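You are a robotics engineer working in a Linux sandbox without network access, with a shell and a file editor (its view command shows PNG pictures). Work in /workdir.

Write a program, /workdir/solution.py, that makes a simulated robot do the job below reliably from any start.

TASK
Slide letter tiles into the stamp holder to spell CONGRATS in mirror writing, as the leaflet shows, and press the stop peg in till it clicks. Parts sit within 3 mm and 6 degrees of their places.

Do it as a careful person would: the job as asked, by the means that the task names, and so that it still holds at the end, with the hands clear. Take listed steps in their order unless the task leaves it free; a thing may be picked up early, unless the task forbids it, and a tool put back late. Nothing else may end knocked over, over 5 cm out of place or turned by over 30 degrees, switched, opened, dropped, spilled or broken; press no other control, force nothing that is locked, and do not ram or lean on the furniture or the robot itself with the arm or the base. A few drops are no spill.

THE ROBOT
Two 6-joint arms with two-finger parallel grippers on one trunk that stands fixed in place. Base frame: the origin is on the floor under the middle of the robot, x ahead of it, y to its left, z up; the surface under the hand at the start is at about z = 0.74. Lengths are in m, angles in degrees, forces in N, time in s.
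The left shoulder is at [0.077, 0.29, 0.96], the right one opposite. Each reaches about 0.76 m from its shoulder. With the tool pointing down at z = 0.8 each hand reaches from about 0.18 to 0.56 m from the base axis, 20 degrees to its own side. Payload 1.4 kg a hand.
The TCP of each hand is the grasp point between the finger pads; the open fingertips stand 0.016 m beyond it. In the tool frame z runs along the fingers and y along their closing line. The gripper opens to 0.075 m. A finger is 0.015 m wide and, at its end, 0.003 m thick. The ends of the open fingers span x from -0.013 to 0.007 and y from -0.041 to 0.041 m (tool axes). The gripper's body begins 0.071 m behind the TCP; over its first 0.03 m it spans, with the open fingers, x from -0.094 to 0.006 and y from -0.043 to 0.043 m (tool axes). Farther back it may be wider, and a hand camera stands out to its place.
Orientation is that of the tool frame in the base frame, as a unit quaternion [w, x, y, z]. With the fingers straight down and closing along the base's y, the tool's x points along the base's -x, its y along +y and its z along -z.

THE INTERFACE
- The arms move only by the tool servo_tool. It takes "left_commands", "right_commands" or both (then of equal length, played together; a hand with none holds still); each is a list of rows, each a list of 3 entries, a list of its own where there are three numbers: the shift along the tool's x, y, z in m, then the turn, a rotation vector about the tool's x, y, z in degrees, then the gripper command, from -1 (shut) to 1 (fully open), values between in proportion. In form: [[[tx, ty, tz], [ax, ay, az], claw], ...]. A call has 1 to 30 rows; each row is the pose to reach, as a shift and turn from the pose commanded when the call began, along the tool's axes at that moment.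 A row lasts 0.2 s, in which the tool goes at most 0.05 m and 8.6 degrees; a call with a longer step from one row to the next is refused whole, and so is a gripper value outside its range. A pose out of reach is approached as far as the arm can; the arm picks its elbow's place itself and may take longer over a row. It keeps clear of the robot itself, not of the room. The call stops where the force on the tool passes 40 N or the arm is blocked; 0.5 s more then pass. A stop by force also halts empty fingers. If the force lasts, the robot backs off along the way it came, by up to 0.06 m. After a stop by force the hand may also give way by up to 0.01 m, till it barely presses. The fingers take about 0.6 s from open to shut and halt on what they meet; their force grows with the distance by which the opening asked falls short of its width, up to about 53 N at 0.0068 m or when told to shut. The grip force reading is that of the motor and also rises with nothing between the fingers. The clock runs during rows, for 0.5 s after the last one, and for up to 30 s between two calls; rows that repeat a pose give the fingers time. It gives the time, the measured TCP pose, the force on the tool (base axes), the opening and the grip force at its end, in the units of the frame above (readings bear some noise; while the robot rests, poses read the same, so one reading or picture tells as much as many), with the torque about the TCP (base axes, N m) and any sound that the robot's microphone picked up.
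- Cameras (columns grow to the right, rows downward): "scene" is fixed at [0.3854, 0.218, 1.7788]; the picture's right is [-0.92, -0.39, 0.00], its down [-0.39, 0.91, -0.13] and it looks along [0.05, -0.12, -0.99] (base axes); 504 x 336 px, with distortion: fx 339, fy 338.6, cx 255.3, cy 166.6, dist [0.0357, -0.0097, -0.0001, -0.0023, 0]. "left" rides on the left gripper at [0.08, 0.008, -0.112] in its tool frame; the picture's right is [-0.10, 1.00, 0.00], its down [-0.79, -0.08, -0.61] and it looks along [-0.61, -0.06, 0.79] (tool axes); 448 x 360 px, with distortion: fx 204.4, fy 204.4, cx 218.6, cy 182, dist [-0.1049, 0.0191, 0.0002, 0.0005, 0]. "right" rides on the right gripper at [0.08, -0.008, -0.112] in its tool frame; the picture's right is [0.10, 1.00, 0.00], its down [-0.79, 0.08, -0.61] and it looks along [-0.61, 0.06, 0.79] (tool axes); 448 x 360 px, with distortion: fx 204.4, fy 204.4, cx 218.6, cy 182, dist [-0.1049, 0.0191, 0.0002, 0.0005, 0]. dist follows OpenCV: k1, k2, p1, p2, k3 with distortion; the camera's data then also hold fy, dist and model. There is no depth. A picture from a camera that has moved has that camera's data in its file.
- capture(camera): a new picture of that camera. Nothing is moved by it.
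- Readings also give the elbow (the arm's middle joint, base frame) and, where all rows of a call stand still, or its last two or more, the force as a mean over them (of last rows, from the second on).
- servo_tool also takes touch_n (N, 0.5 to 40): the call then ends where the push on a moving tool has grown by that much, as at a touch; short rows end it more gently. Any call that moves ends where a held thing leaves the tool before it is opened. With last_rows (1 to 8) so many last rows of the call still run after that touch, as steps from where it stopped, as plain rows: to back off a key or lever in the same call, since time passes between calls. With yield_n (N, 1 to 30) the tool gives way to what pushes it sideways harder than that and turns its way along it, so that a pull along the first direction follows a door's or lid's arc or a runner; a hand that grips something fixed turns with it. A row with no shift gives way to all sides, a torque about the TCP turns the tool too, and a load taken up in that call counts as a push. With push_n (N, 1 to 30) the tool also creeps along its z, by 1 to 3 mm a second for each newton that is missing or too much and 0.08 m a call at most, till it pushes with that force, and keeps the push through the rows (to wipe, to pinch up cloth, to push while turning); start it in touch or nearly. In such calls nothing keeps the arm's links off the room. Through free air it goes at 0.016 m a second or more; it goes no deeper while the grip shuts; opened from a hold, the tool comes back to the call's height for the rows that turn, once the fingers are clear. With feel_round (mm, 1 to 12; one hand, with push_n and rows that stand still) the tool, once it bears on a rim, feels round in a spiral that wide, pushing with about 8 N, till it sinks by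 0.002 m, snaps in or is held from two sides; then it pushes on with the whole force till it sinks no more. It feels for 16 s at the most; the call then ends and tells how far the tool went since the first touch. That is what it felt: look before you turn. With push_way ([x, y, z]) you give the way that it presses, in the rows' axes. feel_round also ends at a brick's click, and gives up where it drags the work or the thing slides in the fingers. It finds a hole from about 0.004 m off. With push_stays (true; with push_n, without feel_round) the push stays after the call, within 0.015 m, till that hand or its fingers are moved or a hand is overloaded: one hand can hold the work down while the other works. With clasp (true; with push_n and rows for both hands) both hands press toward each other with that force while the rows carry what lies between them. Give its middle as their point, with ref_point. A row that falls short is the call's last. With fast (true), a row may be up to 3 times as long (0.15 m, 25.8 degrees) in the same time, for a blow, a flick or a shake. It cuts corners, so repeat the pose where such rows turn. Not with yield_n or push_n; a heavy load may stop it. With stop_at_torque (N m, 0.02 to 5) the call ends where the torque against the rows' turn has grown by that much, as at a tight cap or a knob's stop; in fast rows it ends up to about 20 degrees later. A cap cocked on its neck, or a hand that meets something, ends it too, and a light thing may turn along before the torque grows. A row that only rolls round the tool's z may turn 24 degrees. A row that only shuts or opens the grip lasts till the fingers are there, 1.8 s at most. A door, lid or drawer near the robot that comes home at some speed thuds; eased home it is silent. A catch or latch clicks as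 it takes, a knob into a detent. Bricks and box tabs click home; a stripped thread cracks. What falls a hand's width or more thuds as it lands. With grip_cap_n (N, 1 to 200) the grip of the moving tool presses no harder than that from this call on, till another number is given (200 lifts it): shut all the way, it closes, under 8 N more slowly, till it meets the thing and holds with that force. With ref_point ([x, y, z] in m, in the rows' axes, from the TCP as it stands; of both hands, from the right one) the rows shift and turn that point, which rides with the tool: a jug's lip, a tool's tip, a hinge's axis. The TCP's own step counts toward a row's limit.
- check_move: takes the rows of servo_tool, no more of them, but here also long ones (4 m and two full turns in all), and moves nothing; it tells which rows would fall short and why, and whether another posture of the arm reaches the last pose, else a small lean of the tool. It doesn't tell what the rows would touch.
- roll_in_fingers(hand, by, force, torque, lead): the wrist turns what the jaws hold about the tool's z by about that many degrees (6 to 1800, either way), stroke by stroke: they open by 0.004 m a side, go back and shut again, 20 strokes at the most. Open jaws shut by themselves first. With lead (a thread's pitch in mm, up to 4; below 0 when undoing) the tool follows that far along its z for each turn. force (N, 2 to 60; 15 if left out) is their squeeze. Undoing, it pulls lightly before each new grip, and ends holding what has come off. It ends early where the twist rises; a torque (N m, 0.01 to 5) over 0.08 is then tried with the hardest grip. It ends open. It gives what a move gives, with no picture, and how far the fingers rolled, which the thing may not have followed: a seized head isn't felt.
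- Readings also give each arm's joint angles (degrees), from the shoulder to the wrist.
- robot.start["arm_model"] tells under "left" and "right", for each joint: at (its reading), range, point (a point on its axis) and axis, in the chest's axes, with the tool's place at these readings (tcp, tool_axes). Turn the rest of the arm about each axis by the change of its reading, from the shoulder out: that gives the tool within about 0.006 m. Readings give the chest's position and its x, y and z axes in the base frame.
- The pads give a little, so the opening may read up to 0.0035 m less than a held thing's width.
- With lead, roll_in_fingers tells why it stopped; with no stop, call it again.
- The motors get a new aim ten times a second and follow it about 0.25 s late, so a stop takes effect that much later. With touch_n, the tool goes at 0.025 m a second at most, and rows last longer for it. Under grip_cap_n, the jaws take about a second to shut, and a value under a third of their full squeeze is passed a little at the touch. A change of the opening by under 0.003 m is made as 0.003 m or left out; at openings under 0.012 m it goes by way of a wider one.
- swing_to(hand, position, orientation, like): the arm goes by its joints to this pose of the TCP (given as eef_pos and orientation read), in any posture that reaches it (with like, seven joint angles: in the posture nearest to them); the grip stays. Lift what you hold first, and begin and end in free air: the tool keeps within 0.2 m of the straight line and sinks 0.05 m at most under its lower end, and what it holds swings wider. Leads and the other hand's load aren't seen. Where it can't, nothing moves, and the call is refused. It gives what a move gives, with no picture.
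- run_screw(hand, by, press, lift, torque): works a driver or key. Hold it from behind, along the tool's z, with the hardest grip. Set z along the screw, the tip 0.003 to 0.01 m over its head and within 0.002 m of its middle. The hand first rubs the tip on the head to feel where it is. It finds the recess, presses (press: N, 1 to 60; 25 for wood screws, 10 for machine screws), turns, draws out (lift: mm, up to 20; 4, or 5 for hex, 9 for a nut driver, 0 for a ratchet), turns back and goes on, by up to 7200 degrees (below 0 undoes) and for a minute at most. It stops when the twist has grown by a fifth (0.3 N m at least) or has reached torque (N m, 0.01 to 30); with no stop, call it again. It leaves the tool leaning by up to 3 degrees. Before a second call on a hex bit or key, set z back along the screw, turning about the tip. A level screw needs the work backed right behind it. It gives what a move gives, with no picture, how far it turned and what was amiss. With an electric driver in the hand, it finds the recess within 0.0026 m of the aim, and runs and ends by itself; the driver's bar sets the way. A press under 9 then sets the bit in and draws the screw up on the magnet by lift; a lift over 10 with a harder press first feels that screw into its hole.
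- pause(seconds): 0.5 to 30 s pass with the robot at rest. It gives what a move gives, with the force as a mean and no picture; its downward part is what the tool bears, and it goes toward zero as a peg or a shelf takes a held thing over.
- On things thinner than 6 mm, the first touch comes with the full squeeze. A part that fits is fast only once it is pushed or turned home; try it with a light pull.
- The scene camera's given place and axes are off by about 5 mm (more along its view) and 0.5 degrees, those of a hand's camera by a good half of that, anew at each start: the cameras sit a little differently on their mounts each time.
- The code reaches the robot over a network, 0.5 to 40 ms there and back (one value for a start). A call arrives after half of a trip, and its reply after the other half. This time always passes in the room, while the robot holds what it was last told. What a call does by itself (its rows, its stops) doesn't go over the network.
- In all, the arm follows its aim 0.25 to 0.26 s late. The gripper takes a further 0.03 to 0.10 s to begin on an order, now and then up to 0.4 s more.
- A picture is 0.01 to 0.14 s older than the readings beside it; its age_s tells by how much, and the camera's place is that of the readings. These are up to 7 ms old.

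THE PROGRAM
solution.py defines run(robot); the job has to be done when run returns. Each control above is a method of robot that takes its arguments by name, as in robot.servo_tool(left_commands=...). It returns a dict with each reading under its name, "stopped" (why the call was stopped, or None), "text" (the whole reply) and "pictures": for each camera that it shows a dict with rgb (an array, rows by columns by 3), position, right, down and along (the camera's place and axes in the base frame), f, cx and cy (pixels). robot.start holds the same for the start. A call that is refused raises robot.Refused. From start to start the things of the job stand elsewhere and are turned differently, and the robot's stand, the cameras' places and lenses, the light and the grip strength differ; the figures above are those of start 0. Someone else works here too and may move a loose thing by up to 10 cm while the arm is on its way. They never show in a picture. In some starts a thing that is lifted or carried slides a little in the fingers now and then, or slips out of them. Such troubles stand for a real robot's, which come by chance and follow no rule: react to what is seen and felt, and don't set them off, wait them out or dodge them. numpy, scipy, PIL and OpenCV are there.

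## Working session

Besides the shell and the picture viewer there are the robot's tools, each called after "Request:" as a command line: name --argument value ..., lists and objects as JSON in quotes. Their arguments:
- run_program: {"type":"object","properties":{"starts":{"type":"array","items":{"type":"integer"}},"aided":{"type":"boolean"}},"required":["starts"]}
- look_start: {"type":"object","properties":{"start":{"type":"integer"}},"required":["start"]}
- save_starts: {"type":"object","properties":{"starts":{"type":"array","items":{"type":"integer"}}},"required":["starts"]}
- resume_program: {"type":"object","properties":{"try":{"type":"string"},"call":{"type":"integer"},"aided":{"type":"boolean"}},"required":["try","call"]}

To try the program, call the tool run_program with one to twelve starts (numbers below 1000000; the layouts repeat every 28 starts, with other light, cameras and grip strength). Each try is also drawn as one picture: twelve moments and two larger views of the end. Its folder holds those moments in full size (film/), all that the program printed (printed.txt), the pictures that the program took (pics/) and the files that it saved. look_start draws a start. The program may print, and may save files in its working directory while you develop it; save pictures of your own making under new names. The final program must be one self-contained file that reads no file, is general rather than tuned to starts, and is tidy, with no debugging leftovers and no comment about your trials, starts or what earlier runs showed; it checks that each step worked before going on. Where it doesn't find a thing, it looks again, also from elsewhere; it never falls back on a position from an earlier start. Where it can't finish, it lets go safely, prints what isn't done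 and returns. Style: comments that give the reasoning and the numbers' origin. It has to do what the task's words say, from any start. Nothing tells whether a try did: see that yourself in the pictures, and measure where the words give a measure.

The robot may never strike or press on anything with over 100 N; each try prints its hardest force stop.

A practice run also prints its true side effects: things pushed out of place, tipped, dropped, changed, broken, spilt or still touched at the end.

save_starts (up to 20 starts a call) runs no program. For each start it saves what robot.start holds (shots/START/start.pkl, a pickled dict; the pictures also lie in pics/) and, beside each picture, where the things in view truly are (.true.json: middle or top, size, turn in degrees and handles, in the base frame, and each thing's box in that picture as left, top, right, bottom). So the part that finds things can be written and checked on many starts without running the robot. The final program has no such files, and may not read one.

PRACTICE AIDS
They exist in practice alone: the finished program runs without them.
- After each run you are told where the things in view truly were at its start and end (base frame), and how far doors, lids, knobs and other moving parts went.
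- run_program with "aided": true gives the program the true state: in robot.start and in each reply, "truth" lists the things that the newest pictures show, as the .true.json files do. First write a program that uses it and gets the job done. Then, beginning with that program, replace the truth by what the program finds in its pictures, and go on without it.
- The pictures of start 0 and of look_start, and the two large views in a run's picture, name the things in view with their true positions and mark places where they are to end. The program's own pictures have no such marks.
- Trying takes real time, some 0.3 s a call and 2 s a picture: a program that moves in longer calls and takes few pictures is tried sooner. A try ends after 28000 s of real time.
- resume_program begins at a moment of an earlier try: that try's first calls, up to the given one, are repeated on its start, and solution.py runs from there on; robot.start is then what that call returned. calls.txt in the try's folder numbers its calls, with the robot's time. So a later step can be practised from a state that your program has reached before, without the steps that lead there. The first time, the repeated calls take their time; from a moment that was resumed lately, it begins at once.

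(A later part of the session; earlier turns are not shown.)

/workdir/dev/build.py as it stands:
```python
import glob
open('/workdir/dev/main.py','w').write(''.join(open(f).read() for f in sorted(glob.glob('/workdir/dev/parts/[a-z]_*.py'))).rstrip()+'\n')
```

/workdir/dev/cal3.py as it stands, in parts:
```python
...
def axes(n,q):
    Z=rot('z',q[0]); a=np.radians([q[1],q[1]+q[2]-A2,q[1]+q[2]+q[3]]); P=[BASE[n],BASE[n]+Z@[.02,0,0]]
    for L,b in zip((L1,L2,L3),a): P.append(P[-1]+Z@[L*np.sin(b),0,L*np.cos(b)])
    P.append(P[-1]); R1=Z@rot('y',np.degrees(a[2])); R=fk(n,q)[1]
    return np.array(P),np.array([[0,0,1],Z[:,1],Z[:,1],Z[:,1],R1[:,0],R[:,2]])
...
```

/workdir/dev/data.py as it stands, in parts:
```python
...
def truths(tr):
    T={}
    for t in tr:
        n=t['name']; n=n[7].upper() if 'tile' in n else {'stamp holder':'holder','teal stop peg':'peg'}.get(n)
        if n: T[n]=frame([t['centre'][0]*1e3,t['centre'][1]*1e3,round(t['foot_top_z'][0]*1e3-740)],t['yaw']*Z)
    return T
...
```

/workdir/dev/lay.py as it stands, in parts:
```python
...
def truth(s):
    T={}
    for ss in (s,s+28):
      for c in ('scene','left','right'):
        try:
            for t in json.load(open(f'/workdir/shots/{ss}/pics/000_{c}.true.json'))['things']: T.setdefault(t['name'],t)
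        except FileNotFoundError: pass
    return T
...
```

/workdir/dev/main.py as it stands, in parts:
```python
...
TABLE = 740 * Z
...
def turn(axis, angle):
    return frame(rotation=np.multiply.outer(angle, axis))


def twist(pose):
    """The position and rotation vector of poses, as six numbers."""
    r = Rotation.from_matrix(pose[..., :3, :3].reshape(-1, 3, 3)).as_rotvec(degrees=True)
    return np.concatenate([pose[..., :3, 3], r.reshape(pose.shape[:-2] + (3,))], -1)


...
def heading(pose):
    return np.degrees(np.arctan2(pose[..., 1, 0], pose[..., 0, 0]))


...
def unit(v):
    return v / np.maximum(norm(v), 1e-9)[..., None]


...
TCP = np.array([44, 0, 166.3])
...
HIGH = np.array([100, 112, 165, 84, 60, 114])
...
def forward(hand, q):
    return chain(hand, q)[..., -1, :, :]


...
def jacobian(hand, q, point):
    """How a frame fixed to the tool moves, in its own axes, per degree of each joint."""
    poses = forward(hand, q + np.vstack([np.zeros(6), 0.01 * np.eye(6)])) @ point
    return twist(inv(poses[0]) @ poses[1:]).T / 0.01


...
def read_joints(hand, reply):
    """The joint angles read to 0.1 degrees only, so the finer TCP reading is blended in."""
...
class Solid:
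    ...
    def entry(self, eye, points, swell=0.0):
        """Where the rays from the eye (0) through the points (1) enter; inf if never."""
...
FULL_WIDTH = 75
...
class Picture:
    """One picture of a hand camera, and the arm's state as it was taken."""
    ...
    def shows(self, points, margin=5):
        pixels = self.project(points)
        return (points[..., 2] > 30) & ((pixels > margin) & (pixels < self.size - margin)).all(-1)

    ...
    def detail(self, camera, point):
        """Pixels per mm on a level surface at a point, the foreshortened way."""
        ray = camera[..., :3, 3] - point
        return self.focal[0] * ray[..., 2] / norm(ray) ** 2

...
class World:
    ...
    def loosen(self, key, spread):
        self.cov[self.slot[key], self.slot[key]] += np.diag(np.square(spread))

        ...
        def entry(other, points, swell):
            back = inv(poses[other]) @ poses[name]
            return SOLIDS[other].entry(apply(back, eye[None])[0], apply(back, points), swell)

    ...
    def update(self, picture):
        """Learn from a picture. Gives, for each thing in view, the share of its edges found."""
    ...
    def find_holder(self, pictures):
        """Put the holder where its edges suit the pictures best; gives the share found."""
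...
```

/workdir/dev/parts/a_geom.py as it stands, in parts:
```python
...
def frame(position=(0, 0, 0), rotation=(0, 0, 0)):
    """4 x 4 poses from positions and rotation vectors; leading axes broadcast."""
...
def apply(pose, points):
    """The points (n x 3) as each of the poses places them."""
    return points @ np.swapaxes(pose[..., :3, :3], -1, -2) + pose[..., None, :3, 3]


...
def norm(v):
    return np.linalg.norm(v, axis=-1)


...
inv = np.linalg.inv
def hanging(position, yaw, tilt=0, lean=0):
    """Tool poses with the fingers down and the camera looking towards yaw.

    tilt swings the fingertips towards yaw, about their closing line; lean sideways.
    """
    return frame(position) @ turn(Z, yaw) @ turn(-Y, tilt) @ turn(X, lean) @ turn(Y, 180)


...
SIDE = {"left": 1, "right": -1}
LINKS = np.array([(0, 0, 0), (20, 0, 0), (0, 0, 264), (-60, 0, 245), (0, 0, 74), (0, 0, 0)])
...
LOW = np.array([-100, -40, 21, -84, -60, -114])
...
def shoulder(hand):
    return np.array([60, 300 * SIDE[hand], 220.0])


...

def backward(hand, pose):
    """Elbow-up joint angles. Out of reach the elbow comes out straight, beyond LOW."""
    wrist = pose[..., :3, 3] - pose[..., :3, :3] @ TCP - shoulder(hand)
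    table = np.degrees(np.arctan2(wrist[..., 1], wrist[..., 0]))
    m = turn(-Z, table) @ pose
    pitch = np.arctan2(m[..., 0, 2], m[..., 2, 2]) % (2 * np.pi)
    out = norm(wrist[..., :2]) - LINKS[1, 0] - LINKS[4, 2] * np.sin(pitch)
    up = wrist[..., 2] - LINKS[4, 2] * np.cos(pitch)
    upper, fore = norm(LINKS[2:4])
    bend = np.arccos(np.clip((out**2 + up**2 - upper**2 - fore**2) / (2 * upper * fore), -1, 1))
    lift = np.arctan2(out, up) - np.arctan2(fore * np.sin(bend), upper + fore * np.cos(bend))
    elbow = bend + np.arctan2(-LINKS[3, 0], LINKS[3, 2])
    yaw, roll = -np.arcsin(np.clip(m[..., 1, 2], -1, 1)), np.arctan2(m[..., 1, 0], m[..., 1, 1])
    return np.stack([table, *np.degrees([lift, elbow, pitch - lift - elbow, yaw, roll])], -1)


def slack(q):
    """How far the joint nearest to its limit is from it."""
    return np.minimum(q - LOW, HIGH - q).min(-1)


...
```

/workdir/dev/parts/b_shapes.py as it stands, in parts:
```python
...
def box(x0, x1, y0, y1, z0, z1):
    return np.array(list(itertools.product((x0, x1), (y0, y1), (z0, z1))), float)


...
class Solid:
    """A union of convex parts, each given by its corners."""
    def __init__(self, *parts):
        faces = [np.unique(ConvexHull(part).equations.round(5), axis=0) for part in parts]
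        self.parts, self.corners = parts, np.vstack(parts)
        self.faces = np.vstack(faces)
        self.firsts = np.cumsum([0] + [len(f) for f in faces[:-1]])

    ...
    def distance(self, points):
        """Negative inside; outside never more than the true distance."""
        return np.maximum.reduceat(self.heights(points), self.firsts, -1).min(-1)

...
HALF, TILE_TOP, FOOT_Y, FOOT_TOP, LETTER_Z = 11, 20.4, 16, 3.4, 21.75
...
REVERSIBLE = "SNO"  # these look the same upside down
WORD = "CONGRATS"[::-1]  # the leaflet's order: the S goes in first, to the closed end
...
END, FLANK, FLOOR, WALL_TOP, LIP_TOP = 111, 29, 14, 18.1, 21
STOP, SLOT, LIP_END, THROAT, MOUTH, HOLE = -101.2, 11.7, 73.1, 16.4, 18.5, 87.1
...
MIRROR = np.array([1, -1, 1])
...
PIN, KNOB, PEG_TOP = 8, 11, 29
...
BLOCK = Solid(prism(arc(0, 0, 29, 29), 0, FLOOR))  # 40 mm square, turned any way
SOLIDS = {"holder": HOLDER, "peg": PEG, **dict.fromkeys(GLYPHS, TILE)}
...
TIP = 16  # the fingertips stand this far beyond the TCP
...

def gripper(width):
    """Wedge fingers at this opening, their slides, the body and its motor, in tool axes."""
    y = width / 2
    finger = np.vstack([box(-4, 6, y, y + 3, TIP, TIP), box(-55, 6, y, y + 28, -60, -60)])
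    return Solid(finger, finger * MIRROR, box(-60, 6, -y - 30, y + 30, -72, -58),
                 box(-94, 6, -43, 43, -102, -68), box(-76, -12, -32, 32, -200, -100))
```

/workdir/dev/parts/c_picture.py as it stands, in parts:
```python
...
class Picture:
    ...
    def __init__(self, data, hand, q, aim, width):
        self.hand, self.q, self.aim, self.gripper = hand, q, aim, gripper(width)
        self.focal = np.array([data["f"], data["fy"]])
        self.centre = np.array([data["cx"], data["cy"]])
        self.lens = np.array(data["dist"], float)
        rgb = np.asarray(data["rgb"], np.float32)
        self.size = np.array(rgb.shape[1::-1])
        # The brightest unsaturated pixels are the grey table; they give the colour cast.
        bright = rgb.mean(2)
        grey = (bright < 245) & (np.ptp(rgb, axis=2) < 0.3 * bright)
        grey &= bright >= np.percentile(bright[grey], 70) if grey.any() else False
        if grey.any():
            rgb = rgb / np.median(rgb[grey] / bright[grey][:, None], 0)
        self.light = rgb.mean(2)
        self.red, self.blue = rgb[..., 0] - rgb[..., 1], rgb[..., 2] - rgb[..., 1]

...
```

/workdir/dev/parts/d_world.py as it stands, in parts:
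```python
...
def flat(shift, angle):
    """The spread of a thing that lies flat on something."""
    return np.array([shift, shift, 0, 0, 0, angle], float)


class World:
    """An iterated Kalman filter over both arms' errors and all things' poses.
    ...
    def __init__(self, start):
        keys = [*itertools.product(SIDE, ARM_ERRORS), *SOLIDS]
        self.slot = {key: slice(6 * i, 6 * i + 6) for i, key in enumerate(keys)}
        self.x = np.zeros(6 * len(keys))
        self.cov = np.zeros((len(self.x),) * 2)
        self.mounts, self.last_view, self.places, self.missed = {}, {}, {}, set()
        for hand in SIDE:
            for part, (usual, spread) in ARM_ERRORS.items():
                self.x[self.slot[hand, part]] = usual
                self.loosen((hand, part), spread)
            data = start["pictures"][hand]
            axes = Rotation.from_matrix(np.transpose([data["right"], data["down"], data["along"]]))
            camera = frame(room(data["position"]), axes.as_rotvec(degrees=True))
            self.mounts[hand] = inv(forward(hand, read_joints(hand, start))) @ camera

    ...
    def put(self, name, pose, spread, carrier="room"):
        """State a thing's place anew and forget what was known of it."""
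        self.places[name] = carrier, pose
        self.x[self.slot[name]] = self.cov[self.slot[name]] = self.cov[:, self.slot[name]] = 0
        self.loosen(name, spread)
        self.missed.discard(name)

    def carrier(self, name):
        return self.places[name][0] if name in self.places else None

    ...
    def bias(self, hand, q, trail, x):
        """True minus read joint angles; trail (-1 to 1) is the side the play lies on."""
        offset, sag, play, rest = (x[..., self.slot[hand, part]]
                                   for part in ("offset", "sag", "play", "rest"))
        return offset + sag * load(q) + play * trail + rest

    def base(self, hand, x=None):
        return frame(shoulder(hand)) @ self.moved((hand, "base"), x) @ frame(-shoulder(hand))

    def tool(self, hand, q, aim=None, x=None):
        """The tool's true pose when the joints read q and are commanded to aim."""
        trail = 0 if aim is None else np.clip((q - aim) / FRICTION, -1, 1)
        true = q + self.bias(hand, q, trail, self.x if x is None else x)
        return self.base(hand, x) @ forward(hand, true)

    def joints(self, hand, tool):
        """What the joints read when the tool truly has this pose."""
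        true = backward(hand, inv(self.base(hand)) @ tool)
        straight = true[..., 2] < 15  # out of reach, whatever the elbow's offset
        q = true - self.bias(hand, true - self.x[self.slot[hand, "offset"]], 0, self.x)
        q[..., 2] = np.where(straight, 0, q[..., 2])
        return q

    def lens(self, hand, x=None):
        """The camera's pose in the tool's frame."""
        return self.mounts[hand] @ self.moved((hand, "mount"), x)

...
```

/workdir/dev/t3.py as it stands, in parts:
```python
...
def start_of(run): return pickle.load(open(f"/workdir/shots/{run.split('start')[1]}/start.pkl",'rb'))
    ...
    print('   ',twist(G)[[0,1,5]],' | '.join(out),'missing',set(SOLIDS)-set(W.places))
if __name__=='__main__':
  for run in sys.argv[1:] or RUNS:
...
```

```bash
cd /workdir; python - <<'EOF'
import re
p='dev/parts/a_geom.py'; s=open(p).read()
s=s.replace('''def backward(hand, pose):
    """Elbow-up joint angles. Out of reach the elbow comes out straight, beyond LOW."""''','''def backward(hand, pose, straightest):
    """Elbow-up joint angles. With the elbow at its straightest, the pose may fall short."""''')
s=s.replace('''    bend = np.arccos(np.clip((out**2 + up**2 - upper**2 - fore**2) / (2 * upper * fore), -1, 1))
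''','''    crank = np.arctan2(-LINKS[3, 0], LINKS[3, 2])
    bend = np.arccos(np.clip((out**2 + up**2 - upper**2 - fore**2) / (2 * upper * fore), -1, 1))
    bend = np.maximum(bend, np.radians(straightest) - crank)
''')
s=s.replace("elbow = bend + np.arctan2(-LINKS[3, 0], LINKS[3, 2])","elbow = bend + crank")
open(p,'w').write(s)
p='dev/parts/d_world.py'; s=open(p).read()
a=s.index("        true = backward(hand, inv(self.base(hand)) @ tool)"); b=s.index("    def lens(self")
s=s[:a]+'''        offset = self.x[self.slot[hand, "offset"]]
        true = backward(hand, inv(self.base(hand)) @ tool, LOW[2] + max(offset[2], -4))
        return true - self.bias(hand, true - offset, 0, self.x)

'''+s[b:]
s=s.replace("self.mounts, self.last_view, self.places, self.missed = {}, {}, {}, set()","self.mounts, self.last_view, self.places = {}, {}, {}").replace("        self.missed.discard(name)\n","")
open(p,'w').write(s.rstrip()+'\n\n\n')
p='dev/parts/b_shapes.py'; s=open(p).read()
a=s.index("def gripper(width):")
s=s[:a]+'''def finger(width):
    """A wedge that thickens outwards and away from the camera, in tool axes."""
    y = width / 2
    return np.vstack([box(-4, 6, y, y + 3, TIP, TIP), box(-55, 6, y, y + 28, -60, -60)])


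def gripper(width):
    """The fingers at this opening, their slides, the body and its motor."""
    y = width / 2 + 30
    return [finger(width), finger(width) * MIRROR, box(-60, 6, -y, y, -72, -58),
            box(-94, 6, -43, 43, -102, -68), box(-76, -12, -32, 32, -200, -100)]


CAMERA = Rotation.from_rotvec([0, -0.65, 0]).apply(box(-17, 17, -26, 26, -17, 17)) + (88, 0, -122)


'''
open(p,'w').write(s)
p='dev/parts/c_picture.py'; s=open(p).read()
s=s.replace("hand, q, aim, gripper(width)","hand, q, aim, Solid(*gripper(width))")
open(p,'w').write(s)
EOF
cat > dev/parts/e_plan.py <<'EOF'
# ------------------------------------------------------------------------- planning

OPEN = 40  # 9 mm to spare on either side of a tile or the knob
SET_X, LET_GO_X = 112, 90  # a tile is set down at the bay's wide mouth and let go by the throat
PLACES = {name: STOP + HALF + 2 * HALF * i for i, name in enumerate(WORD)}
SHELF = Solid(box(-200, 125, -420, 420, 115, 165))  # the plate that the arms stand on


def raised(pose, height):
    return frame(np.multiply.outer(height, Z)) @ pose


def dotted(corners):
    """Points along the lines between any two corners of a convex part."""
    return np.array([a + t * (b - a) for a, b in itertools.combinations(corners, 2)
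                     for t in (0, 0.15, 0.5, 0.85, 1)]).round().astype(float)


def grips(name):
    """Tool poses, in a thing's frame, that hold it; and a cost, least when nearly upright.

    The fingertips stay 8.5 mm above its underside, 4 mm clear of the bay's walls.
    """
    yaws = range(0, 360, 15 if name == "peg" else 90)
    yaw, tilt = np.reshape(np.meshgrid(yaws, range(-30, 51, 5)), (2, -1))
    poses = hanging((0, 0, 0), yaw, tilt) @ frame((0, 0, 6 - TIP))
    lowest = apply(poses, finger(0))[..., 2].min(-1)
    return raised(poses, 8.5 + PIN * (name == "peg") - lowest), ((tilt - 5) / 35) ** 2


def pushers():
    """Poses of the shut fingers against a tile's rear face, in its frame; and a cost.

    Side by side they push it squarely. The tips ride half way up the face.
    """
    yaw, tilt, lean = np.reshape(np.meshgrid(range(0, 360, 15), range(-30, 46, 15), (-30, -15, 0, 15, 30)), (3, -1))
    poses = hanging((0, 0, 0), yaw, tilt, lean) @ frame((-1, 0, -TIP))
    side = finger(0)
    ribs = np.linspace(side[:8], side[8:], 77).reshape(-1, 3)
    points = apply(poses, np.vstack([ribs, ribs * MIRROR]))
    lowest = points[..., 2].min(-1)
    x = np.where(points[..., 2] - lowest[:, None] < TILE_TOP - 8, points[..., 0], np.inf)
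    front = x < x.min(-1, keepdims=True) + 1
    poses[:, :3, 3] += np.stack([HALF - x.min(-1), -(points[..., 1] * front).sum(-1) / front.sum(-1), 8 - lowest], -1)
    return poses, 2 * np.sin(np.radians(yaw)) ** 2 + ((tilt - 5) / 45) ** 2 + (lean / 30) ** 2


class Planner:
    """Rates poses of a hand by reach and by clearance from what the world holds."""

    def __init__(self, world):
        self.world = world

    def resting(self):
        """The poses of the things that no hand holds."""
        world = self.world
        return {name: world.pose(name) for name in world.places if world.carrier(name) not in SIDE}

    def obstacles(self, skip=()):
        things = self.resting()
        solids = [(SOLIDS[name], pose) for name, pose in things.items() if name not in skip]
        return solids + ([(BLOCK, self.world.block)] if self.world.block is not None else [])

    def fence(self):
        """The sides of the area that the job's things and the robot span."""
        points = [shoulder(hand) for hand in SIDE] + self.world.trodden
        return ConvexHull(np.array(points)[:, :2]).equations

    def clearance(self, tools, width, held=None, skip=()):
        """The least gap between the hand, with what it holds, and anything else."""
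        parts = [*gripper(width), CAMERA]
        if held:
            parts.append(apply(self.world.local(held), SOLIDS[held].corners))
        hand = Solid(*parts)
        points = apply(tools, np.vstack([hand.corners, np.mean([finger(width), finger(width) * MIRROR], 0)]))
        gap = np.minimum(points[..., 2], SHELF.distance(points)).min(-1)
        # Beyond the fence stand the walls and the leaflet, which leans back by 20 degrees.
        fence = self.fence()
        beyond = (points[..., :2] @ fence[:, :2].T + fence[:, 2]).max(-1)
        gap = np.minimum(gap, (40 + 0.36 * points[..., 2] - beyond).min(-1))
        for solid, pose in self.obstacles(skip):
            local = inv(pose) @ tools
            near = norm(local[:, :2, 3]) < 300
            if near.any():
                local = local[near]
                gap[near] = np.minimum.reduce([gap[near], hand.distance(apply(inv(local), solid.dots)).min(-1),
                                               solid.distance(apply(local, hand.corners)).min(-1)])
        return gap

    def strain(self, hand, tools):
        """How near to its limits the arm is at each pose; inf out of reach."""
        q = self.world.joints(hand, tools)
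        short = norm(self.world.tool(hand, q)[..., :3, 3] - tools[..., :3, 3])
        return np.where((slack(q) > 2) & (short < 1), 3 * np.exp(-np.maximum(slack(q), 0) / 12), np.inf)

    def cost(self, hand, tools, width, held=None, skip=()):
        cost = self.strain(hand, tools)
        reached = np.isfinite(cost)
        if reached.any():
            gap = self.clearance(tools[reached], width, held, skip)
            cost[reached] += np.where(gap > 2, 3 * np.exp(-np.maximum(gap, 0) / 4), np.inf)
        return cost

    def seats(self, name):
        """Where a thing goes into the holder, each way round that will do."""
        if name == "peg":
            return [self.world.pose("holder") @ frame((HOLE, 0, FLOOR - PIN), yaw * Z) for yaw in range(0, 360, 15)]
        return [self.world.pose("holder") @ frame((SET_X, 0, FLOOR), yaw * Z)
                for yaw in ((0, 180) if name in REVERSIBLE else (0,))]

    def seating(self, hand, name, holds):
        """The cost of seating a thing (rows: each way round) with each of these grips."""
        inwards = frame((LET_GO_X - SET_X) * self.world.pose("holder")[:3, 0] * (name != "peg"))
        return np.array([np.maximum(self.strain(hand, seat @ holds),
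                                    self.cost(hand, inwards @ seat @ holds, OPEN - 6, skip=[name]))
                         for seat in self.seats(name)])
EOF
python - <<'EOF'
p='/workdir/dev/parts/b_shapes.py'; s=open(p).read()
s=s.replace('''        self.firsts = np.cumsum''','''        self.dots = self.corners
        self.firsts = np.cumsum''')
open(p,'w').write(s)
EOF
cat > dev/t9.py <<'EOF'
from data import *
import lay
from t3 import start_of
def true_world(s):
    W=World(start_of(f'start{s}')); T=truths(lay.truth(s).values())
    for n,p in T.items(): W.put(n,p,flat(1,1))
    W.block=frame((*T['peg'][:2,3],0)); W.trodden=[p[:3,3] for n,p in T.items()]+list(apply(T['holder'],box(-END,END,-FLANK,FLANK,0,0)))
    return W,T
if __name__=='__main__':
  PU,PC=pushers()
  for s in range(28):
    W,T=true_world(s); P=Planner(W); out=[]; t0=time.time()
    for i,n in enumerate([*WORD,'peg']):
        G,c=grips(n); pick={h:P.cost(h,T[n]@G,OPEN,skip=[n])+c for h in SIDE}; seat={h:P.seating(h,n,G).min(0) for h in SIDE}
        d=min((pick[h]+seat[h]).min() for h in SIDE); pk=min(pick[h].min() for h in SIDE); st=min((seat[h]+c).min() for h in SIDE)
        o=n+(' %.0f'%d if np.isfinite(d) else ' via' if np.isfinite(pk) else ' FAR')+('' if np.isfinite(st) else ' NOSEAT')
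        if n!='peg':
            W.put(n,frame((PLACES[n],0,FLOOR)),flat(1,1),'holder')
            if i in (0,7):
                pc=min((PC+np.max([P.cost(h,T['holder']@frame((x,0,FLOOR))@PU,0,skip=[n,'holder']) for x in (LET_GO_X+12,PLACES[n])],0)).min() for h in SIDE); o+=' push %.1f'%pc
        out.append(o)
    print(s,' | '.join(out),round(time.time()-t0))
EOF
python dev/t9.py
```

```text
0 S 2 push 0.2 | T via | A 2 | R via | G 3 | N 1 | O via | C 3 push 0.2 | peg 2 2
1 S 2 push 0.4 | T 1 | A 2 | R 2 | G 2 | N 2 | O 2 | C 1 push 0.1 | peg 2 4
2 S 1 push 0.3 | T 1 | A 1 | R 1 | G via | N 1 | O 2 | C 2 push 0.1 | peg 2 4
3 S 3 push 0.4 | T 2 | A 2 | R 3 | G 2 | N 2 | O 2 | C 2 push 0.4 | peg 2 2
4 S 5 push 0.5 | T via | A 4 | R 1 | G 4 | N 1 | O 2 | C 1 push 0.1 | peg 2 3
5 S 5 push 0.5 | T 2 | A 2 | R 1 | G 2 | N 2 | O 2 | C 2 push 0.3 | peg 2 3
6 S FAR push 0.9 | T 2 | A 2 | R via | G 2 | N 1 | O 1 | C 2 push 0.1 | peg 2 3
7 S via NOSEAT push inf | T via NOSEAT | A via NOSEAT | R via NOSEAT | G via NOSEAT | N via NOSEAT | O via NOSEAT | C via NOSEAT push inf | peg via NOSEAT 1
8 S 2 push 0.4 | T 1 | A 1 | R 3 | G 4 | N 2 | O 2 | C 5 push 0.1 | peg 2 4
9 S 2 push 0.5 | T 1 | A via | R 2 | G 2 | N 5 | O 1 | C 2 push 0.1 | peg 2 4
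10 S 5 push 0.2 | T 2 | A 1 | R 5 | G via | N 1 | O 1 | C 1 push 0.1 | peg 2 2
11 S FAR push 0.4 | T 1 | A 1 | R 1 | G 2 | N 2 | O 2 | C 1 push 0.4 | peg 2 2
12 S 2 push 0.9 | T 1 | A 2 | R 1 | G 1 | N 1 | O 1 | C 2 push 0.4 | peg 2 4
13 S 5 push 0.3 | T via | A via | R via | G 2 | N 2 | O 1 | C via push 0.1 | peg 2 3
14 S 4 push 0.3 | T 2 | A 2 | R 1 | G 2 | N 2 | O 2 | C 1 push 0.1 | peg 2 4
15 S 3 push 0.5 | T 2 | A 1 | R 1 | G via | N 2 | O FAR | C 1 push 0.1 | peg 2 3
16 S FAR push 0.6 | T 2 | A 3 | R 2 | G via | N 2 | O 2 | C 3 push 0.1 | peg 2 3
17 S 3 push 0.2 | T 2 | A 2 | R 2 | G 3 | N 3 | O 1 | C 2 push 0.2 | peg 2 3
18 S 4 push 0.4 | T 1 | A 1 | R via | G 2 | N 1 | O 1 | C via push 0.1 | peg 2 4
19 S 2 push 0.5 | T 2 | A 1 | R 2 | G 1 | N 2 | O 1 | C 2 push 0.1 | peg 2 3
20 S FAR push 0.5 | T 2 | A 3 | R 4 | G 4 | N 1 | O 1 | C 1 push 0.2 | peg 2 3
21 S 3 push 0.2 | T 1 | A 1 | R FAR | G 2 | N 1 | O 1 | C FAR push 0.1 | peg 2 4
22 S via push 0.5 | T via | A via | R via | G via | N via | O 2 | C 2 push 0.5 | peg 2 1
23 S 2 push 0.4 | T 1 | A via | R 1 | G 3 | N 1 | O 3 | C 2 push 0.1 | peg 2 3
24 S 3 push 0.4 | T 1 | A 2 | R 2 | G 2 | N 3 | O 2 | C 1 push 0.1 | peg 2 3
25 S 3 push 0.5 | T 1 | A 2 | R 1 | G 1 | N 1 | O 2 | C 3 push 0.1 | peg 2 3
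26 S 2 push 0.3 | T 2 | A 1 | R 2 | G 2 | N 1 | O 3 | C 3 push 0.1 | peg 2 3
27 S 2 push 0.3 | T 1 | A 2 | R 2 | G 1 | N 2 | O 1 | C 3 push 0.1 | peg 2 3
```

```bash
cd /workdir; python - <<'EOF'
p='dev/parts/e_plan.py'; s=open(p).read()
a=s.index("def dotted("); b=s.index("def grips(")
s=s[:a]+s[b:]
a=s.index("class Planner:")
s=s[:a]+'''PUSHERS, PUSHER_COSTS = pushers()


class Planner:
    """Rates and chooses poses of a hand, by reach and by clearance from what the world holds."""

    def __init__(self, world):
        self.world, self.vacated, self.block = world, [], None
        self.random = np.random.default_rng(0)

    def resting(self):
        """The poses of the things that no hand holds."""
        world = self.world
        return {name: world.pose(name) for name in world.places if world.carrier(name) not in SIDE}

    def obstacles(self, skip=()):
        things = self.resting()
        if self.world.carrier("peg") == "room":
            self.block = frame((*things["peg"][:2, 3], 0))
        solids = [(SOLIDS[name], pose) for name, pose in things.items() if name not in skip]
        return solids + [(BLOCK, self.block)] * (self.block is not None)

    def ground(self):
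        """Points of the table where things of the job stand or stood."""
        things = self.resting()
        ends = apply(things["holder"], box(-END, END, -FLANK, FLANK, 0, 0)) if "holder" in things else []
        return np.array([*self.vacated, *ends, *(pose[:3, 3] for pose in things.values())]).reshape(-1, 3)[:, :2]

    def beyond(self, points):
        """How far points lie outside the area that the job's things and the robot span."""
        fence = ConvexHull([*self.ground(), (60, 300), (60, -300), (400, 130), (400, -130)]).equations
        return (points[..., :2] @ fence[:, :2].T + fence[:, 2]).max(-1)

    def clearance(self, tools, width, held=None, skip=()):
        """The least gap between the hand, with what it holds, and anything else."""
        parts = [*gripper(width), CAMERA]
        if held:
            parts.append(apply(self.world.local(held), SOLIDS[held].corners))
        hand = Solid(*parts)
        points = apply(tools, hand.corners)
        # Outside that area stand the walls and the leaflet, which leans back by 20 degrees.
        gap = np.minimum.reduce([points[..., 2], SHELF.distance(points),
                                 40 + 0.36 * points[..., 2] - self.beyond(points)]).min(-1)
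        for solid, pose in self.obstacles(skip):
            local = inv(pose) @ tools
            near = norm(local[:, :2, 3]) < 300
            if near.any():
                local = local[near]
                gap[near] = np.minimum.reduce([gap[near], hand.distance(apply(inv(local), solid.dots)).min(-1),
                                               solid.distance(apply(local, hand.corners)).min(-1)])
        return gap

    def strain(self, hand, tools):
        """How near to its limits the arm is at each pose; inf out of reach."""
        q = self.world.joints(hand, tools)
        short = norm(self.world.tool(hand, q)[..., :3, 3] - tools[..., :3, 3])
        return np.where((slack(q) > 2) & (short < 1), 3 * np.exp(-np.maximum(slack(q), 0) / 12), np.inf)

    def cost(self, hand, tools, width, held=None, skip=()):
        cost = self.strain(hand, tools)
        reached = np.isfinite(cost)
        if reached.any():
            gap = self.clearance(tools[reached], width, held, skip)
            cost[reached] += np.where(gap > 2, 3 * np.exp(-np.maximum(gap, 0) / 4), np.inf)
        return cost

    def line(self, hand, q, tool, step):
        """Joint angles that take the TCP straight to a pose; the joints share the turn evenly."""
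        world = self.world
        start, end = world.tool(hand, q)[:3, 3], world.joints(hand, tool)
        n = int(max(norm(tool[:3, 3] - start) / step, np.abs(end - q).max() / 6)) + 1
        poses = world.tool(hand, np.linspace(q, end, n + 1)[1:])
        poses[:, :3, 3] = np.linspace(start, tool[:3, 3], n + 1)[1:]
        return np.clip(world.joints(hand, poses), LOW, HIGH)

    def route(self, hand, q, tool, width, held):
        """The lowest way up, across and down to a pose that keeps 12 mm clear, or else the best."""
        start, routes = self.world.tool(hand, q), []
        for height in (0, 55, 75, 100, 130, 170, 220):
            up, over = (raised(pose, max(0, height - pose[2, 3])) for pose in (start, tool))
            legs = [q[None]]
            for pose in (up, over, tool):
                legs.append(self.line(hand, legs[-1][-1], pose, 20))
            gaps = self.clearance(self.world.tool(hand, np.vstack([legs[1][-1], legs[2]])), width, held)
            routes.append((min(gaps.min(), 12), legs[1:]))
            if gaps.min() >= 12:
                break
        return max(routes, key=lambda route: route[0])[1]

    def seats(self, name):
        """Where a thing goes into the holder, in the holder's frame, each way round that will do."""
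        if name == "peg":
            return frame((HOLE, 0, FLOOR - PIN), np.zeros((1, 3)))
        return frame((SET_X, 0, FLOOR), np.outer((0, 180) if name in REVERSIBLE else (0,), Z))

    def seating(self, hand, name, holds):
        """The cost of seating a thing, each way round (rows), with each of these grips."""
        holder = self.world.pose("holder")
        inwards = holder @ frame((LET_GO_X - SET_X) * X * (name != "peg"))
        return np.array([np.maximum(self.strain(hand, holder @ seat @ holds),
                                    self.cost(hand, inwards @ seat @ holds, OPEN - 6, skip=[name]))
                         for seat in self.seats(name)])

    def choose(self, costs, doubt):
        """The hand and index of the least cost, or None. After failures, doubt mixes in chance."""
        costs = {hand: cost + doubt * self.random.random(cost.shape) for hand, cost in costs.items()}
        hand = min(costs, key=lambda hand: costs[hand].min())
        return (hand, costs[hand].argmin()) if np.isfinite(costs[hand].min()) else None

    def grip(self, name, hands, doubt):
        """The hand and grip to take a thing with; best one that can seat it too."""
        holds, own = grips(name)
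        costs = {hand: own + self.cost(hand, self.world.pose(name) @ holds, OPEN, skip=[name])
                 + np.minimum(self.seating(hand, name, holds).min(0), 8) for hand in hands}
        choice = self.choose(costs, doubt)
        return choice and (choice[0], holds[choice[1]])

    def push(self, name, doubt):
        """The hand and pusher that slide a tile from where it is to its place."""
        holder = self.world.pose("holder")
        ends = [holder @ frame((x, 0, FLOOR)) @ PUSHERS for x in (self.world.local(name)[0, 3] + 12, PLACES[name] - 4)]
        costs = {hand: PUSHER_COSTS + np.max([self.cost(hand, end, 0, skip=[name, "holder"]) for end in ends], 0)
                 for hand in SIDE}
        choice = self.choose(costs, doubt)
        return choice and (choice[0], PUSHERS[choice[1]])

    def sight(self, picture, tools, spots):
        """The chance that a tile at each spot would be read from each of these tool poses."""
        lens = self.world.lens(picture.hand)
        cameras, local = tools @ lens, apply(inv(tools), spots)
        chance = np.clip((picture.detail(cameras[:, None], spots) - 0.25) / 0.25, 0, 0.9)
        chance *= picture.shows(apply(inv(lens), local), 25)
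        chance[chance > 0] *= picture.gripper.entry(lens[:3, 3], local[chance > 0], 10) > 1
        return chance

    def view(self, picture, spots, weights):
        """The safe pose, of many drawn by chance, that shows most of these spots; and its worth."""
        hand = picture.hand
        x, y, z, yaw, tilt, lean = self.random.uniform((200, -400, 70, -110, -25, -25), (700, 400, 160, 110, 35, 25), (2000, 6)).T
        yaw += np.degrees(np.arctan2(y - shoulder(hand)[1], x))
        tools = hanging(np.transpose([x, y, z]), yaw, tilt, lean)
        tools = tools[(self.strain(hand, tools) < 1.5) & (self.beyond(tools[:, :3, 3]) < 20)]
        worth = np.concatenate([self.sight(picture, some, spots) @ weights for some in np.array_split(tools, 20)])
        best = np.argsort(-worth)[:60]
        worth = worth[best] * (self.clearance(tools[best], OPEN) > 15)
        return worth.max(), hand, tools[best[worth.argmax()]]


'''
open(p,'w').write(s)
EOF
cat > dev/parts/f_arm.py <<'EOF'
# --------------------------------------------------------------------------- motion


class Trouble(Exception):
    """A step did not go as planned."""


class Arm:
    """Drives one arm by its joints, making up for their friction."""

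    def __init__(self, robot, hand):
        self.robot, self.hand = robot, hand
        self.note(robot.start)
        self.aim, self.opening, self.parked = self.q, FULL_WIDTH, False

    def note(self, reply):
        self.reply, self.q = reply, read_joints(self.hand, reply)
        self.width = 1000 * reply[self.hand + "_grip_width"]

    def swing(self, q):
        """Go to these joint angles. Unlike rows, this does not build on the last command."""
        tool, s = forward(self.hand, q), -SIDE[self.hand]
        self.note(self.robot.swing_to(
            hand=self.hand, position=((tool[:3, 3] + TABLE) / 1000).tolist(),
            orientation=np.roll(Rotation.from_matrix(tool[:3, :3]).as_quat(), 1).tolist(),
            like=np.array([s * q[0], q[1], 0, q[2], q[3], s * q[4] + 90, s * q[5]]).tolist()))
        self.aim = q

    def send(self, aims, **options):
        """Command these joint angles, one row each, or more where a step is too long for one."""
        rows = [self.aim]
        for aim in np.clip(aims, LOW - 3, HIGH + 3):
            step = twist(inv(forward(self.hand, rows[-1])) @ forward(self.hand, aim))
            rows.extend(np.linspace(rows[-1], aim, int(max(norm(step[:3]) / 40, norm(step[3:]) / 7.5)) + 2)[1:])
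        claw = 2 * self.opening / FULL_WIDTH - 1
        for first in range(1, len(rows), 30):
            some = np.array(rows[first:first + 30])
            steps = twist(inv(forward(self.hand, self.aim)) @ forward(self.hand, some))
            commands = [[(step[:3] / 1000).tolist(), step[3:].tolist(), claw] for step in steps]
            self.note(self.robot.servo_tool(**{self.hand + "_commands": commands}, **options))
            self.aim, self.parked = some[-1], False
            if self.reply["stopped"]:
                self.aim = self.q
                raise Trouble(f"the {self.hand} arm was stopped: {self.reply['stopped']}")

    def lead(self, q, way):
        """How far ahead a joint's command must be as it moves this way (-1 to 1).

        The shoulder's friction grows with its load; it and the elbow also sag a little.
        """
        lag = np.array([0.36, 0.41, 0.95, 0.8, 0.75, 0.82]) + 0.11 * load(q) * (0, 1, 0, 0, 0, 0)
        return way * lag - (0, 0.25, 0.15, 0, 0, 0)

    def follow(self, path):
        """Move through these joint angles and come to rest."""
        way = np.clip(np.diff(path, axis=0, prepend=self.q[None]) / 0.03, -1, 1)
        aims = path + self.lead(path, way)
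        self.send(np.vstack([aims, aims[-1]]))

    def grip(self, opening, force=30):
        self.opening = opening
        self.send([self.aim] * 3, grip_cap_n=force)


EOF
cat > dev/parts/g_job.py <<'EOF'
# -------------------------------------------------------------------------- the job

# Views for the left hand (x, y, z, yaw, tilt, lean); the right one's mirror them. They keep
# high and near the robot, and turn the wrist every way, which brings out the arm's errors.
SURVEY = [(270, 190, 160, 0, -5, 0), (330, 170, 130, 70, 5, -15), (400, 130, 125, -5, 18, 0),
          (400, 60, 115, 60, 0, -22), (410, -10, 115, -115, 0, 22), (310, 80, 110, -30, -20, 0),
          (290, -30, 150, -75, 5, 5), (400, -50, 150, -30, 15, -15)]
SUBSETS = [list(some) for n in range(1, 5) for some in itertools.combinations(range(6), n)]
LEAST_STEP = np.array([0.15, 0.45, 0.45, 0.45, 0.45, 0.45])  # of a joint that breaks loose


class Job:
    def __init__(self, robot):
        self.robot, self.world = robot, World(robot.start)
        self.plan = Planner(self.world)
        self.arms = {hand: Arm(robot, hand) for hand in SIDE}
        self.pictures, self.doubt = [], 0

    # ---- moving

    def tool(self, arm):
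        return self.world.tool(arm.hand, arm.q, arm.aim)

    def held(self, arm):
        return next((name for name in self.world.places if self.world.carrier(name) == arm.hand), None)

    def glide(self, arm, tool, step=10):
        arm.follow(self.plan.line(arm.hand, arm.q, tool, step))

    def travel(self, arm, tool):
        legs = self.plan.route(arm.hand, arm.q, tool, max(arm.width, arm.opening), self.held(arm))
        arm.follow(np.vstack(legs))

    def park(self, arm):
        """Fold an arm up over its own foot, out of the other's way."""
        if not arm.parked:
            q = np.array([20.0 * SIDE[arm.hand], -15, 85, 80, 0, 0])
            if self.tool(arm)[2, 3] < 180:
                self.travel(arm, self.world.tool(arm.hand, q))
            arm.swing(q)
            arm.parked = True

    def use(self, hand):
        self.park(self.arms["left" if hand == "right" else "right"])
        return self.arms[hand]

    def settle(self, arm, goal, point, tolerance):
        """Nudge a frame that rides on the tool to the goal; tells whether it was there already.

        The joints stick and slip, so only those few are moved that help the most.
        """
        extra = np.zeros(6)
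        for nudges in range(8):
            miss = twist(inv(self.tool(arm) @ point) @ goal) / tolerance
            if np.abs(miss).max() < 1:
                break
            moves = jacobian(arm.hand, arm.q, point) / np.reshape(tolerance, (6, 1))
            steps = np.zeros((len(SUBSETS), 6))
            for step, some in zip(steps, SUBSETS):
                best = np.linalg.lstsq(moves[:, some], miss, rcond=None)[0]
                step[some] = np.sign(best) * np.maximum(np.abs(best), LEAST_STEP[some])
            scatter = (steps != 0) @ (LEAST_STEP / 3 * norm(moves.T)) ** 2
            step = steps[np.argmin(norm(miss - steps @ moves.T) ** 2 + scatter)]
            before, way = arm.q, np.sign(step)
            arm.send([np.where(way, arm.q + step + arm.lead(arm.q, way) + way * extra, arm.aim)] * 2)
            extra = np.where(np.abs(arm.q - before) < 0.08, extra + 0.2 * np.abs(way), 0)
        return nudges == 0

    # ---- looking

    def snap(self, arm):
        data = self.robot.capture(camera=arm.hand)["pictures"][arm.hand]
        self.pictures.append(Picture(data, arm.hand, arm.q, arm.aim, arm.width))
        return self.world.update(self.pictures[-1])

    def survey(self):
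        for hand, s in SIDE.items():
            arm = self.use(hand)
            arm.swing(arm.q)
            arm.opening = 0
            for x, y, z, yaw, tilt, lean in SURVEY:
                q = backward(hand, hanging((x, s * y, z), s * yaw, tilt, s * lean), LOW[2])
                arm.follow(np.linspace(arm.q, q, int(np.abs(q - arm.q).max() / 5) + 3)[1:])
                self.snap(arm)
        self.world.find_holder(self.pictures)
        for picture in self.pictures:
            self.world.update(picture)

    def search(self, name, since=0, near=None):
        """Look at what the pictures since then have not shown well, till the thing is found."""
        world, plan = self.world, self.plan
        spots = np.mgrid[135:790:30, -495:500:30, 10:11].reshape(3, -1).T + 0.0
        around = plan.ground() if near is None else near[None, :2]
        weights = np.exp(-norm(spots[:, None, :2] - around).min(1) / 100)
        for _ in range(14):
            if world.carrier(name):
                return
            for p in self.pictures[since:]:
                weights *= 1 - plan.sight(p, world.tool(p.hand, p.q, p.aim)[None], spots)[0]
            since = len(self.pictures)
            last = {picture.hand: picture for picture in self.pictures}
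            _, hand, tool = max((plan.view(p, spots, weights) for p in last.values()), key=lambda view: view[0])
            arm = self.use(hand)
            self.travel(arm, tool)
            self.snap(arm)
        if not world.carrier(name):
            raise Trouble(f"{name} was not found")

    # ---- handling

    def take(self, name):
        world = self.world
        choice = self.plan.grip(name, SIDE, self.doubt)
        if not choice:
            raise Trouble(f"{name} is out of reach")
        arm, hold = self.use(choice[0]), choice[1]
        arm.opening = OPEN
        self.travel(arm, raised(world.pose(name) @ hold, 35))
        if self.snap(arm).get(name, 0) < 0.6:
            raise Trouble(f"{name} is not where it was")
        self.glide(arm, world.pose(name) @ hold)
        for _ in range(3):
            self.snap(arm)
            if self.settle(arm, world.pose(name), inv(hold), (2, 2.5, 1.5, 2, 2, 3)):
                break
        arm.grip(0)
        if not 17 < arm.width < 26:
            raise Trouble(f"the fingers missed {name}")
        pose = world.pose(name)
        self.plan.vacated.append(pose[:3, 3])
        # The jaws centre it and square it up, about all but their closing line.
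        local = inv(self.tool(arm)) @ pose
        local[1, 3] = 0
        square = np.round(local[1, :3]) if name != "peg" else unit(local[1, :3] * (1, 1, 0))
        local = local @ frame(rotation=np.degrees(np.cross(local[1, :3], square)))
        world.put(name, local, np.abs([*(1.2 - 0.7 * np.abs(square)), *(0.5 + 1.5 * np.abs(square))]), arm.hand)
        self.glide(arm, raised(self.tool(arm), 25))
        if self.snap(arm).get(name, 0) < 0.6:
            raise Trouble(f"{name} does not sit well in the fingers")

    def load(self, name):
        world, arm = self.world, self.arms[self.world.carrier(name)]
        costs = self.plan.seating(arm.hand, name, inv(world.local(name))[None])
        seat = self.plan.seats(name)[costs.argmin()]

        def goal(x, z):
            return world.pose("holder") @ frame((x - SET_X, 0, z)) @ seat

        def tool(x, z):
            return goal(x, z) @ inv(world.local(name))

        self.travel(arm, tool(SET_X, 30))
        self.snap(arm)
        self.glide(arm, tool(SET_X, 8))
        for _ in range(4):
            self.snap(arm)
            if self.settle(arm, goal(SET_X, 8), world.local(name), (3, 0.8, 2, 1.5, 1.5, 1.5)):
                break
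        self.glide(arm, tool(SET_X, -3), 4)
        self.snap(arm)
        self.glide(arm, tool(LET_GO_X, -3), 6)
        world.loosen(name, (0.5, 0.3, 0.5, 1, 1, 1))
        world.loosen("holder", flat(0.3, 0.2))
        self.snap(arm)
        local = inv(world.pose("holder")) @ world.pose(name, self.tool(arm))
        arm.grip(OPEN - 6)
        world.put(name, frame((local[0, 3] - SET_X) * X) @ seat, (1.5, 0.7, 0, 0, 0, 2), "holder")
        self.glide(arm, raised(self.tool(arm), 30))
        self.snap(arm)

    def slide(self, name):
        world = self.world
        choice = self.plan.push(name, self.doubt)
        if not choice:
            raise Trouble(f"{name} cannot be pushed")
        arm, pusher = self.use(choice[0]), choice[1]

        def tool(x, z=0):
            return world.pose("holder") @ frame((x, 0, FLOOR + z)) @ pusher

        arm.opening = 0
        self.travel(arm, tool(world.local(name)[0, 3] + 12, 30))
        self.snap(arm)
        self.glide(arm, tool(world.local(name)[0, 3] + 12))
        self.snap(arm)
        self.glide(arm, tool(PLACES[name] - 8))
        self.glide(arm, tool(PLACES[name] + 25, 25))
        world.put(name, frame((PLACES[name], 0, FLOOR), round(heading(world.local(name)) / 180) * 180 * Z), (3, 0.3, 0, 0, 0, 1), "holder")
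        world.loosen("holder", flat(1, 0.5))
        self.snap(arm)

    def run(self):
        self.survey()
        for name in WORD[:3]:
            self.search(name)
            self.take(name)
            self.load(name)
            self.slide(name)


def run(robot):
    Job(robot).run()
EOF
cat > dev/wrap.py <<'EOF'

# ======== development wrapper: logs everything, never steers
import pickle as _pk, copy as _cp, time as _tm, traceback as _tb, sys as _sys
np.set_printoptions(suppress=True, precision=1, linewidth=200)
_LOG = []; _OUT = open('trace.txt', 'w')
def _say(*a): print(*a, file=_OUT, flush=True)
def _truths(tr):
    T = {}
    for t in tr or ():
        n = t['name']; n = n[7].upper() if 'tile' in n else {'stamp holder': 'holder', 'teal stop peg': 'peg'}.get(n)
        if n: T[n] = (np.array(t['centre']) * 1e3 - TABLE, t['yaw'], t['tilt'], t['foot_top_z'][0] * 1e3 - 740)
    return T
class _Robot:
    def __init__(s, r): s.r = r; s.start = r.start; s.Refused = r.Refused; s.n = 0; s.T = {}; s.data = None
    def __getattr__(s, k):
        def f(**kw):
            s.n += 1; r = getattr(s.r, k)(**kw)
            if k == 'capture': s.T.update(_truths(r.get('truth'))); s.data = r['pictures'][kw['camera']]
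            else:
                extra = [l for l in r['text'].split('\n') if not l.startswith(('time', 'left_', 'right_', 'chest', 'left joints', 'right joints'))]
                if extra: _say('  call', s.n, k, extra)
                _LOG.append(dict(n=s.n, kind=k, reply={a: b for a, b in r.items() if a not in ('pictures', 'truth')}, kw=kw))
            return r
        return f
_snap = Job.snap
def _snap2(s, arm):
    W = s.world; before = _cp.deepcopy(W.__dict__ | {'marks': None, 'tried': None}); before['cov'] = before['cov'].astype(np.float32)
    out = _snap(s, arm); R = s.robot; f = _sys._getframe(1); name = f.f_locals.get('name')
    _LOG.append(dict(n=R.n, kind='snap', before=before, data=R.data, hand=arm.hand, q=arm.q, aim=arm.aim, width=arm.width, T=dict(R.T), where=f.f_code.co_name, name=name))
    msg = f'{R.n:4d} {f.f_code.co_name} {arm.hand[0]} {name or ""} w{arm.width:.1f} '
    if name in W.places and 'holder' in W.places and W.carrier(name) in ('room', 'holder', arm.hand):
        P = W.pose(name, s.tool(arm))
        msg += f'share {out.get(name, -1):.2f} h {out.get("holder", -1):.2f} '
        msg += f'inhand {twist(inv(s.tool(arm)) @ P)[:3]} ' if f.f_code.co_name == 'take' else f'est {twist(inv(W.pose("holder")) @ P)} '
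        if name in R.T and 'holder' in R.T:
            h, t = R.T['holder'], R.T[name]
            msg += f'true {apply(turn(Z, -h[1]), (t[0] - h[0])[None])[0][:2]} z{t[3]:.0f} yaw{(t[1] - h[1] + 180) % 360 - 180:.0f} tilt{t[2]:.0f}'
    _say(msg, 'F', np.array(arm.reply[arm.hand + '_contact_force']), 'strain', arm.aim - arm.q)
    return out
Job.snap = _snap2
def _step(k):
    g = getattr(Job, k)
    def f(s, *a, **kw):
        _say(f'== {k} {[x for x in a if isinstance(x, str)]} at call {s.robot.n}')
        try: return g(s, *a, **kw)
        except Trouble as e: _say('!! trouble', e); raise
    setattr(Job, k, f)
for _k in ('take', 'load', 'slide', 'lock', 'set_aside', 'fetch', 'recover', 'draw_holder', 'refind_holder'):
    if hasattr(Job, _k): _step(_k)
_run = run
def run(robot):
    t0 = _tm.process_time(); R = _Robot(robot)
    try: _run(R)
    except Exception: _say(_tb.format_exc()); print(_tb.format_exc()[-600:])
    _say('cpu', round(_tm.process_time() - t0), 'calls', R.n)
    _pk.dump(dict(log=_LOG, start={k: v for k, v in robot.start.items()}), open('log.pkl', 'wb'))
EOF
cat > dev/mk.sh <<'EOF'
#!/bin/sh
cd /workdir; python dev/build.py; cat dev/main.py dev/wrap.py > solution.py; python -c "import ast;ast.parse(open('solution.py').read())" && python -c "import solution" 
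EOF
chmod +x dev/mk.sh; dev/mk.sh; rm -f trace.txt
```

```text
(no output)
```

Request:
run_program --starts '[1]' --aided true

```text
start 1: the program ran to its end; ended at 235 s after 136 calls; force stops 0; side effects: none; picture: runs/014_start1/film.png
truly, at the start (base frame, m): stamp holder middle [0.38, -0.078, 0.751], turned -137.0 degrees; letter s tile middle [0.554, -0.036, 0.752], turned -119.0 degrees; letter t tile middle [0.291, 0.021, 0.752], turned 179.0 degrees; letter a tile middle [0.339, 0.056, 0.752], turned 118.0 degrees; letter r tile middle [0.604, 0.027, 0.752], turned -130.0 degrees; letter g tile middle [0.529, 0.126, 0.752], turned 11.0 degrees; letter n tile middle [0.462, -0.111, 0.752], turned -164.0 degrees; letter o tile middle [0.213, -0.142, 0.752], turned 65.0 degrees; letter c tile middle [0.41, 0.062, 0.752], turned 165.0 degrees; teal stop peg middle [0.23, -0.263, 0.761], turned 147.0 degrees; letter y tile middle [0.332, -0.24, 0.752], turned -119.0 degrees; peg block middle [0.23, -0.263, 0.747], turned -123.0 degrees; letter e tile middle [0.516, 0.042, 0.752], turned -144.0 degrees; stamp leaflet middle [0.545, -0.334, 0.873], turned -127.0 degrees
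truly, at the end (base frame, m): stamp holder middle [0.38, -0.078, 0.751], turned -137.0 degrees; letter s tile middle [0.446, -0.017, 0.766], turned -137.0 degrees; letter t tile middle [0.429, -0.031, 0.766], turned -137.0 degrees; letter a tile middle [0.413, -0.046, 0.766], turned -137.0 degrees; letter r tile middle [0.604, 0.027, 0.752], turned -130.0 degrees; letter g tile middle [0.529, 0.126, 0.752], turned 11.0 degrees; letter n tile middle [0.462, -0.111, 0.752], turned -164.0 degrees; letter o tile middle [0.213, -0.142, 0.752], turned 65.0 degrees; letter c tile middle [0.41, 0.062, 0.752], turned 165.0 degrees; teal stop peg middle [0.23, -0.263, 0.761], turned 147.0 degrees; letter y tile middle [0.332, -0.24, 0.752], turned -119.0 degrees; letter e tile middle [0.516, 0.042, 0.752], turned -144.0 degrees; peg block middle [0.23, -0.263, 0.747], turned -123.0 degrees; stamp leaflet middle [0.545, -0.334, 0.873], turned -127.0 degrees; red velvet bar middle [0.117, -0.435, 0.753], turned -126.0 degrees
```

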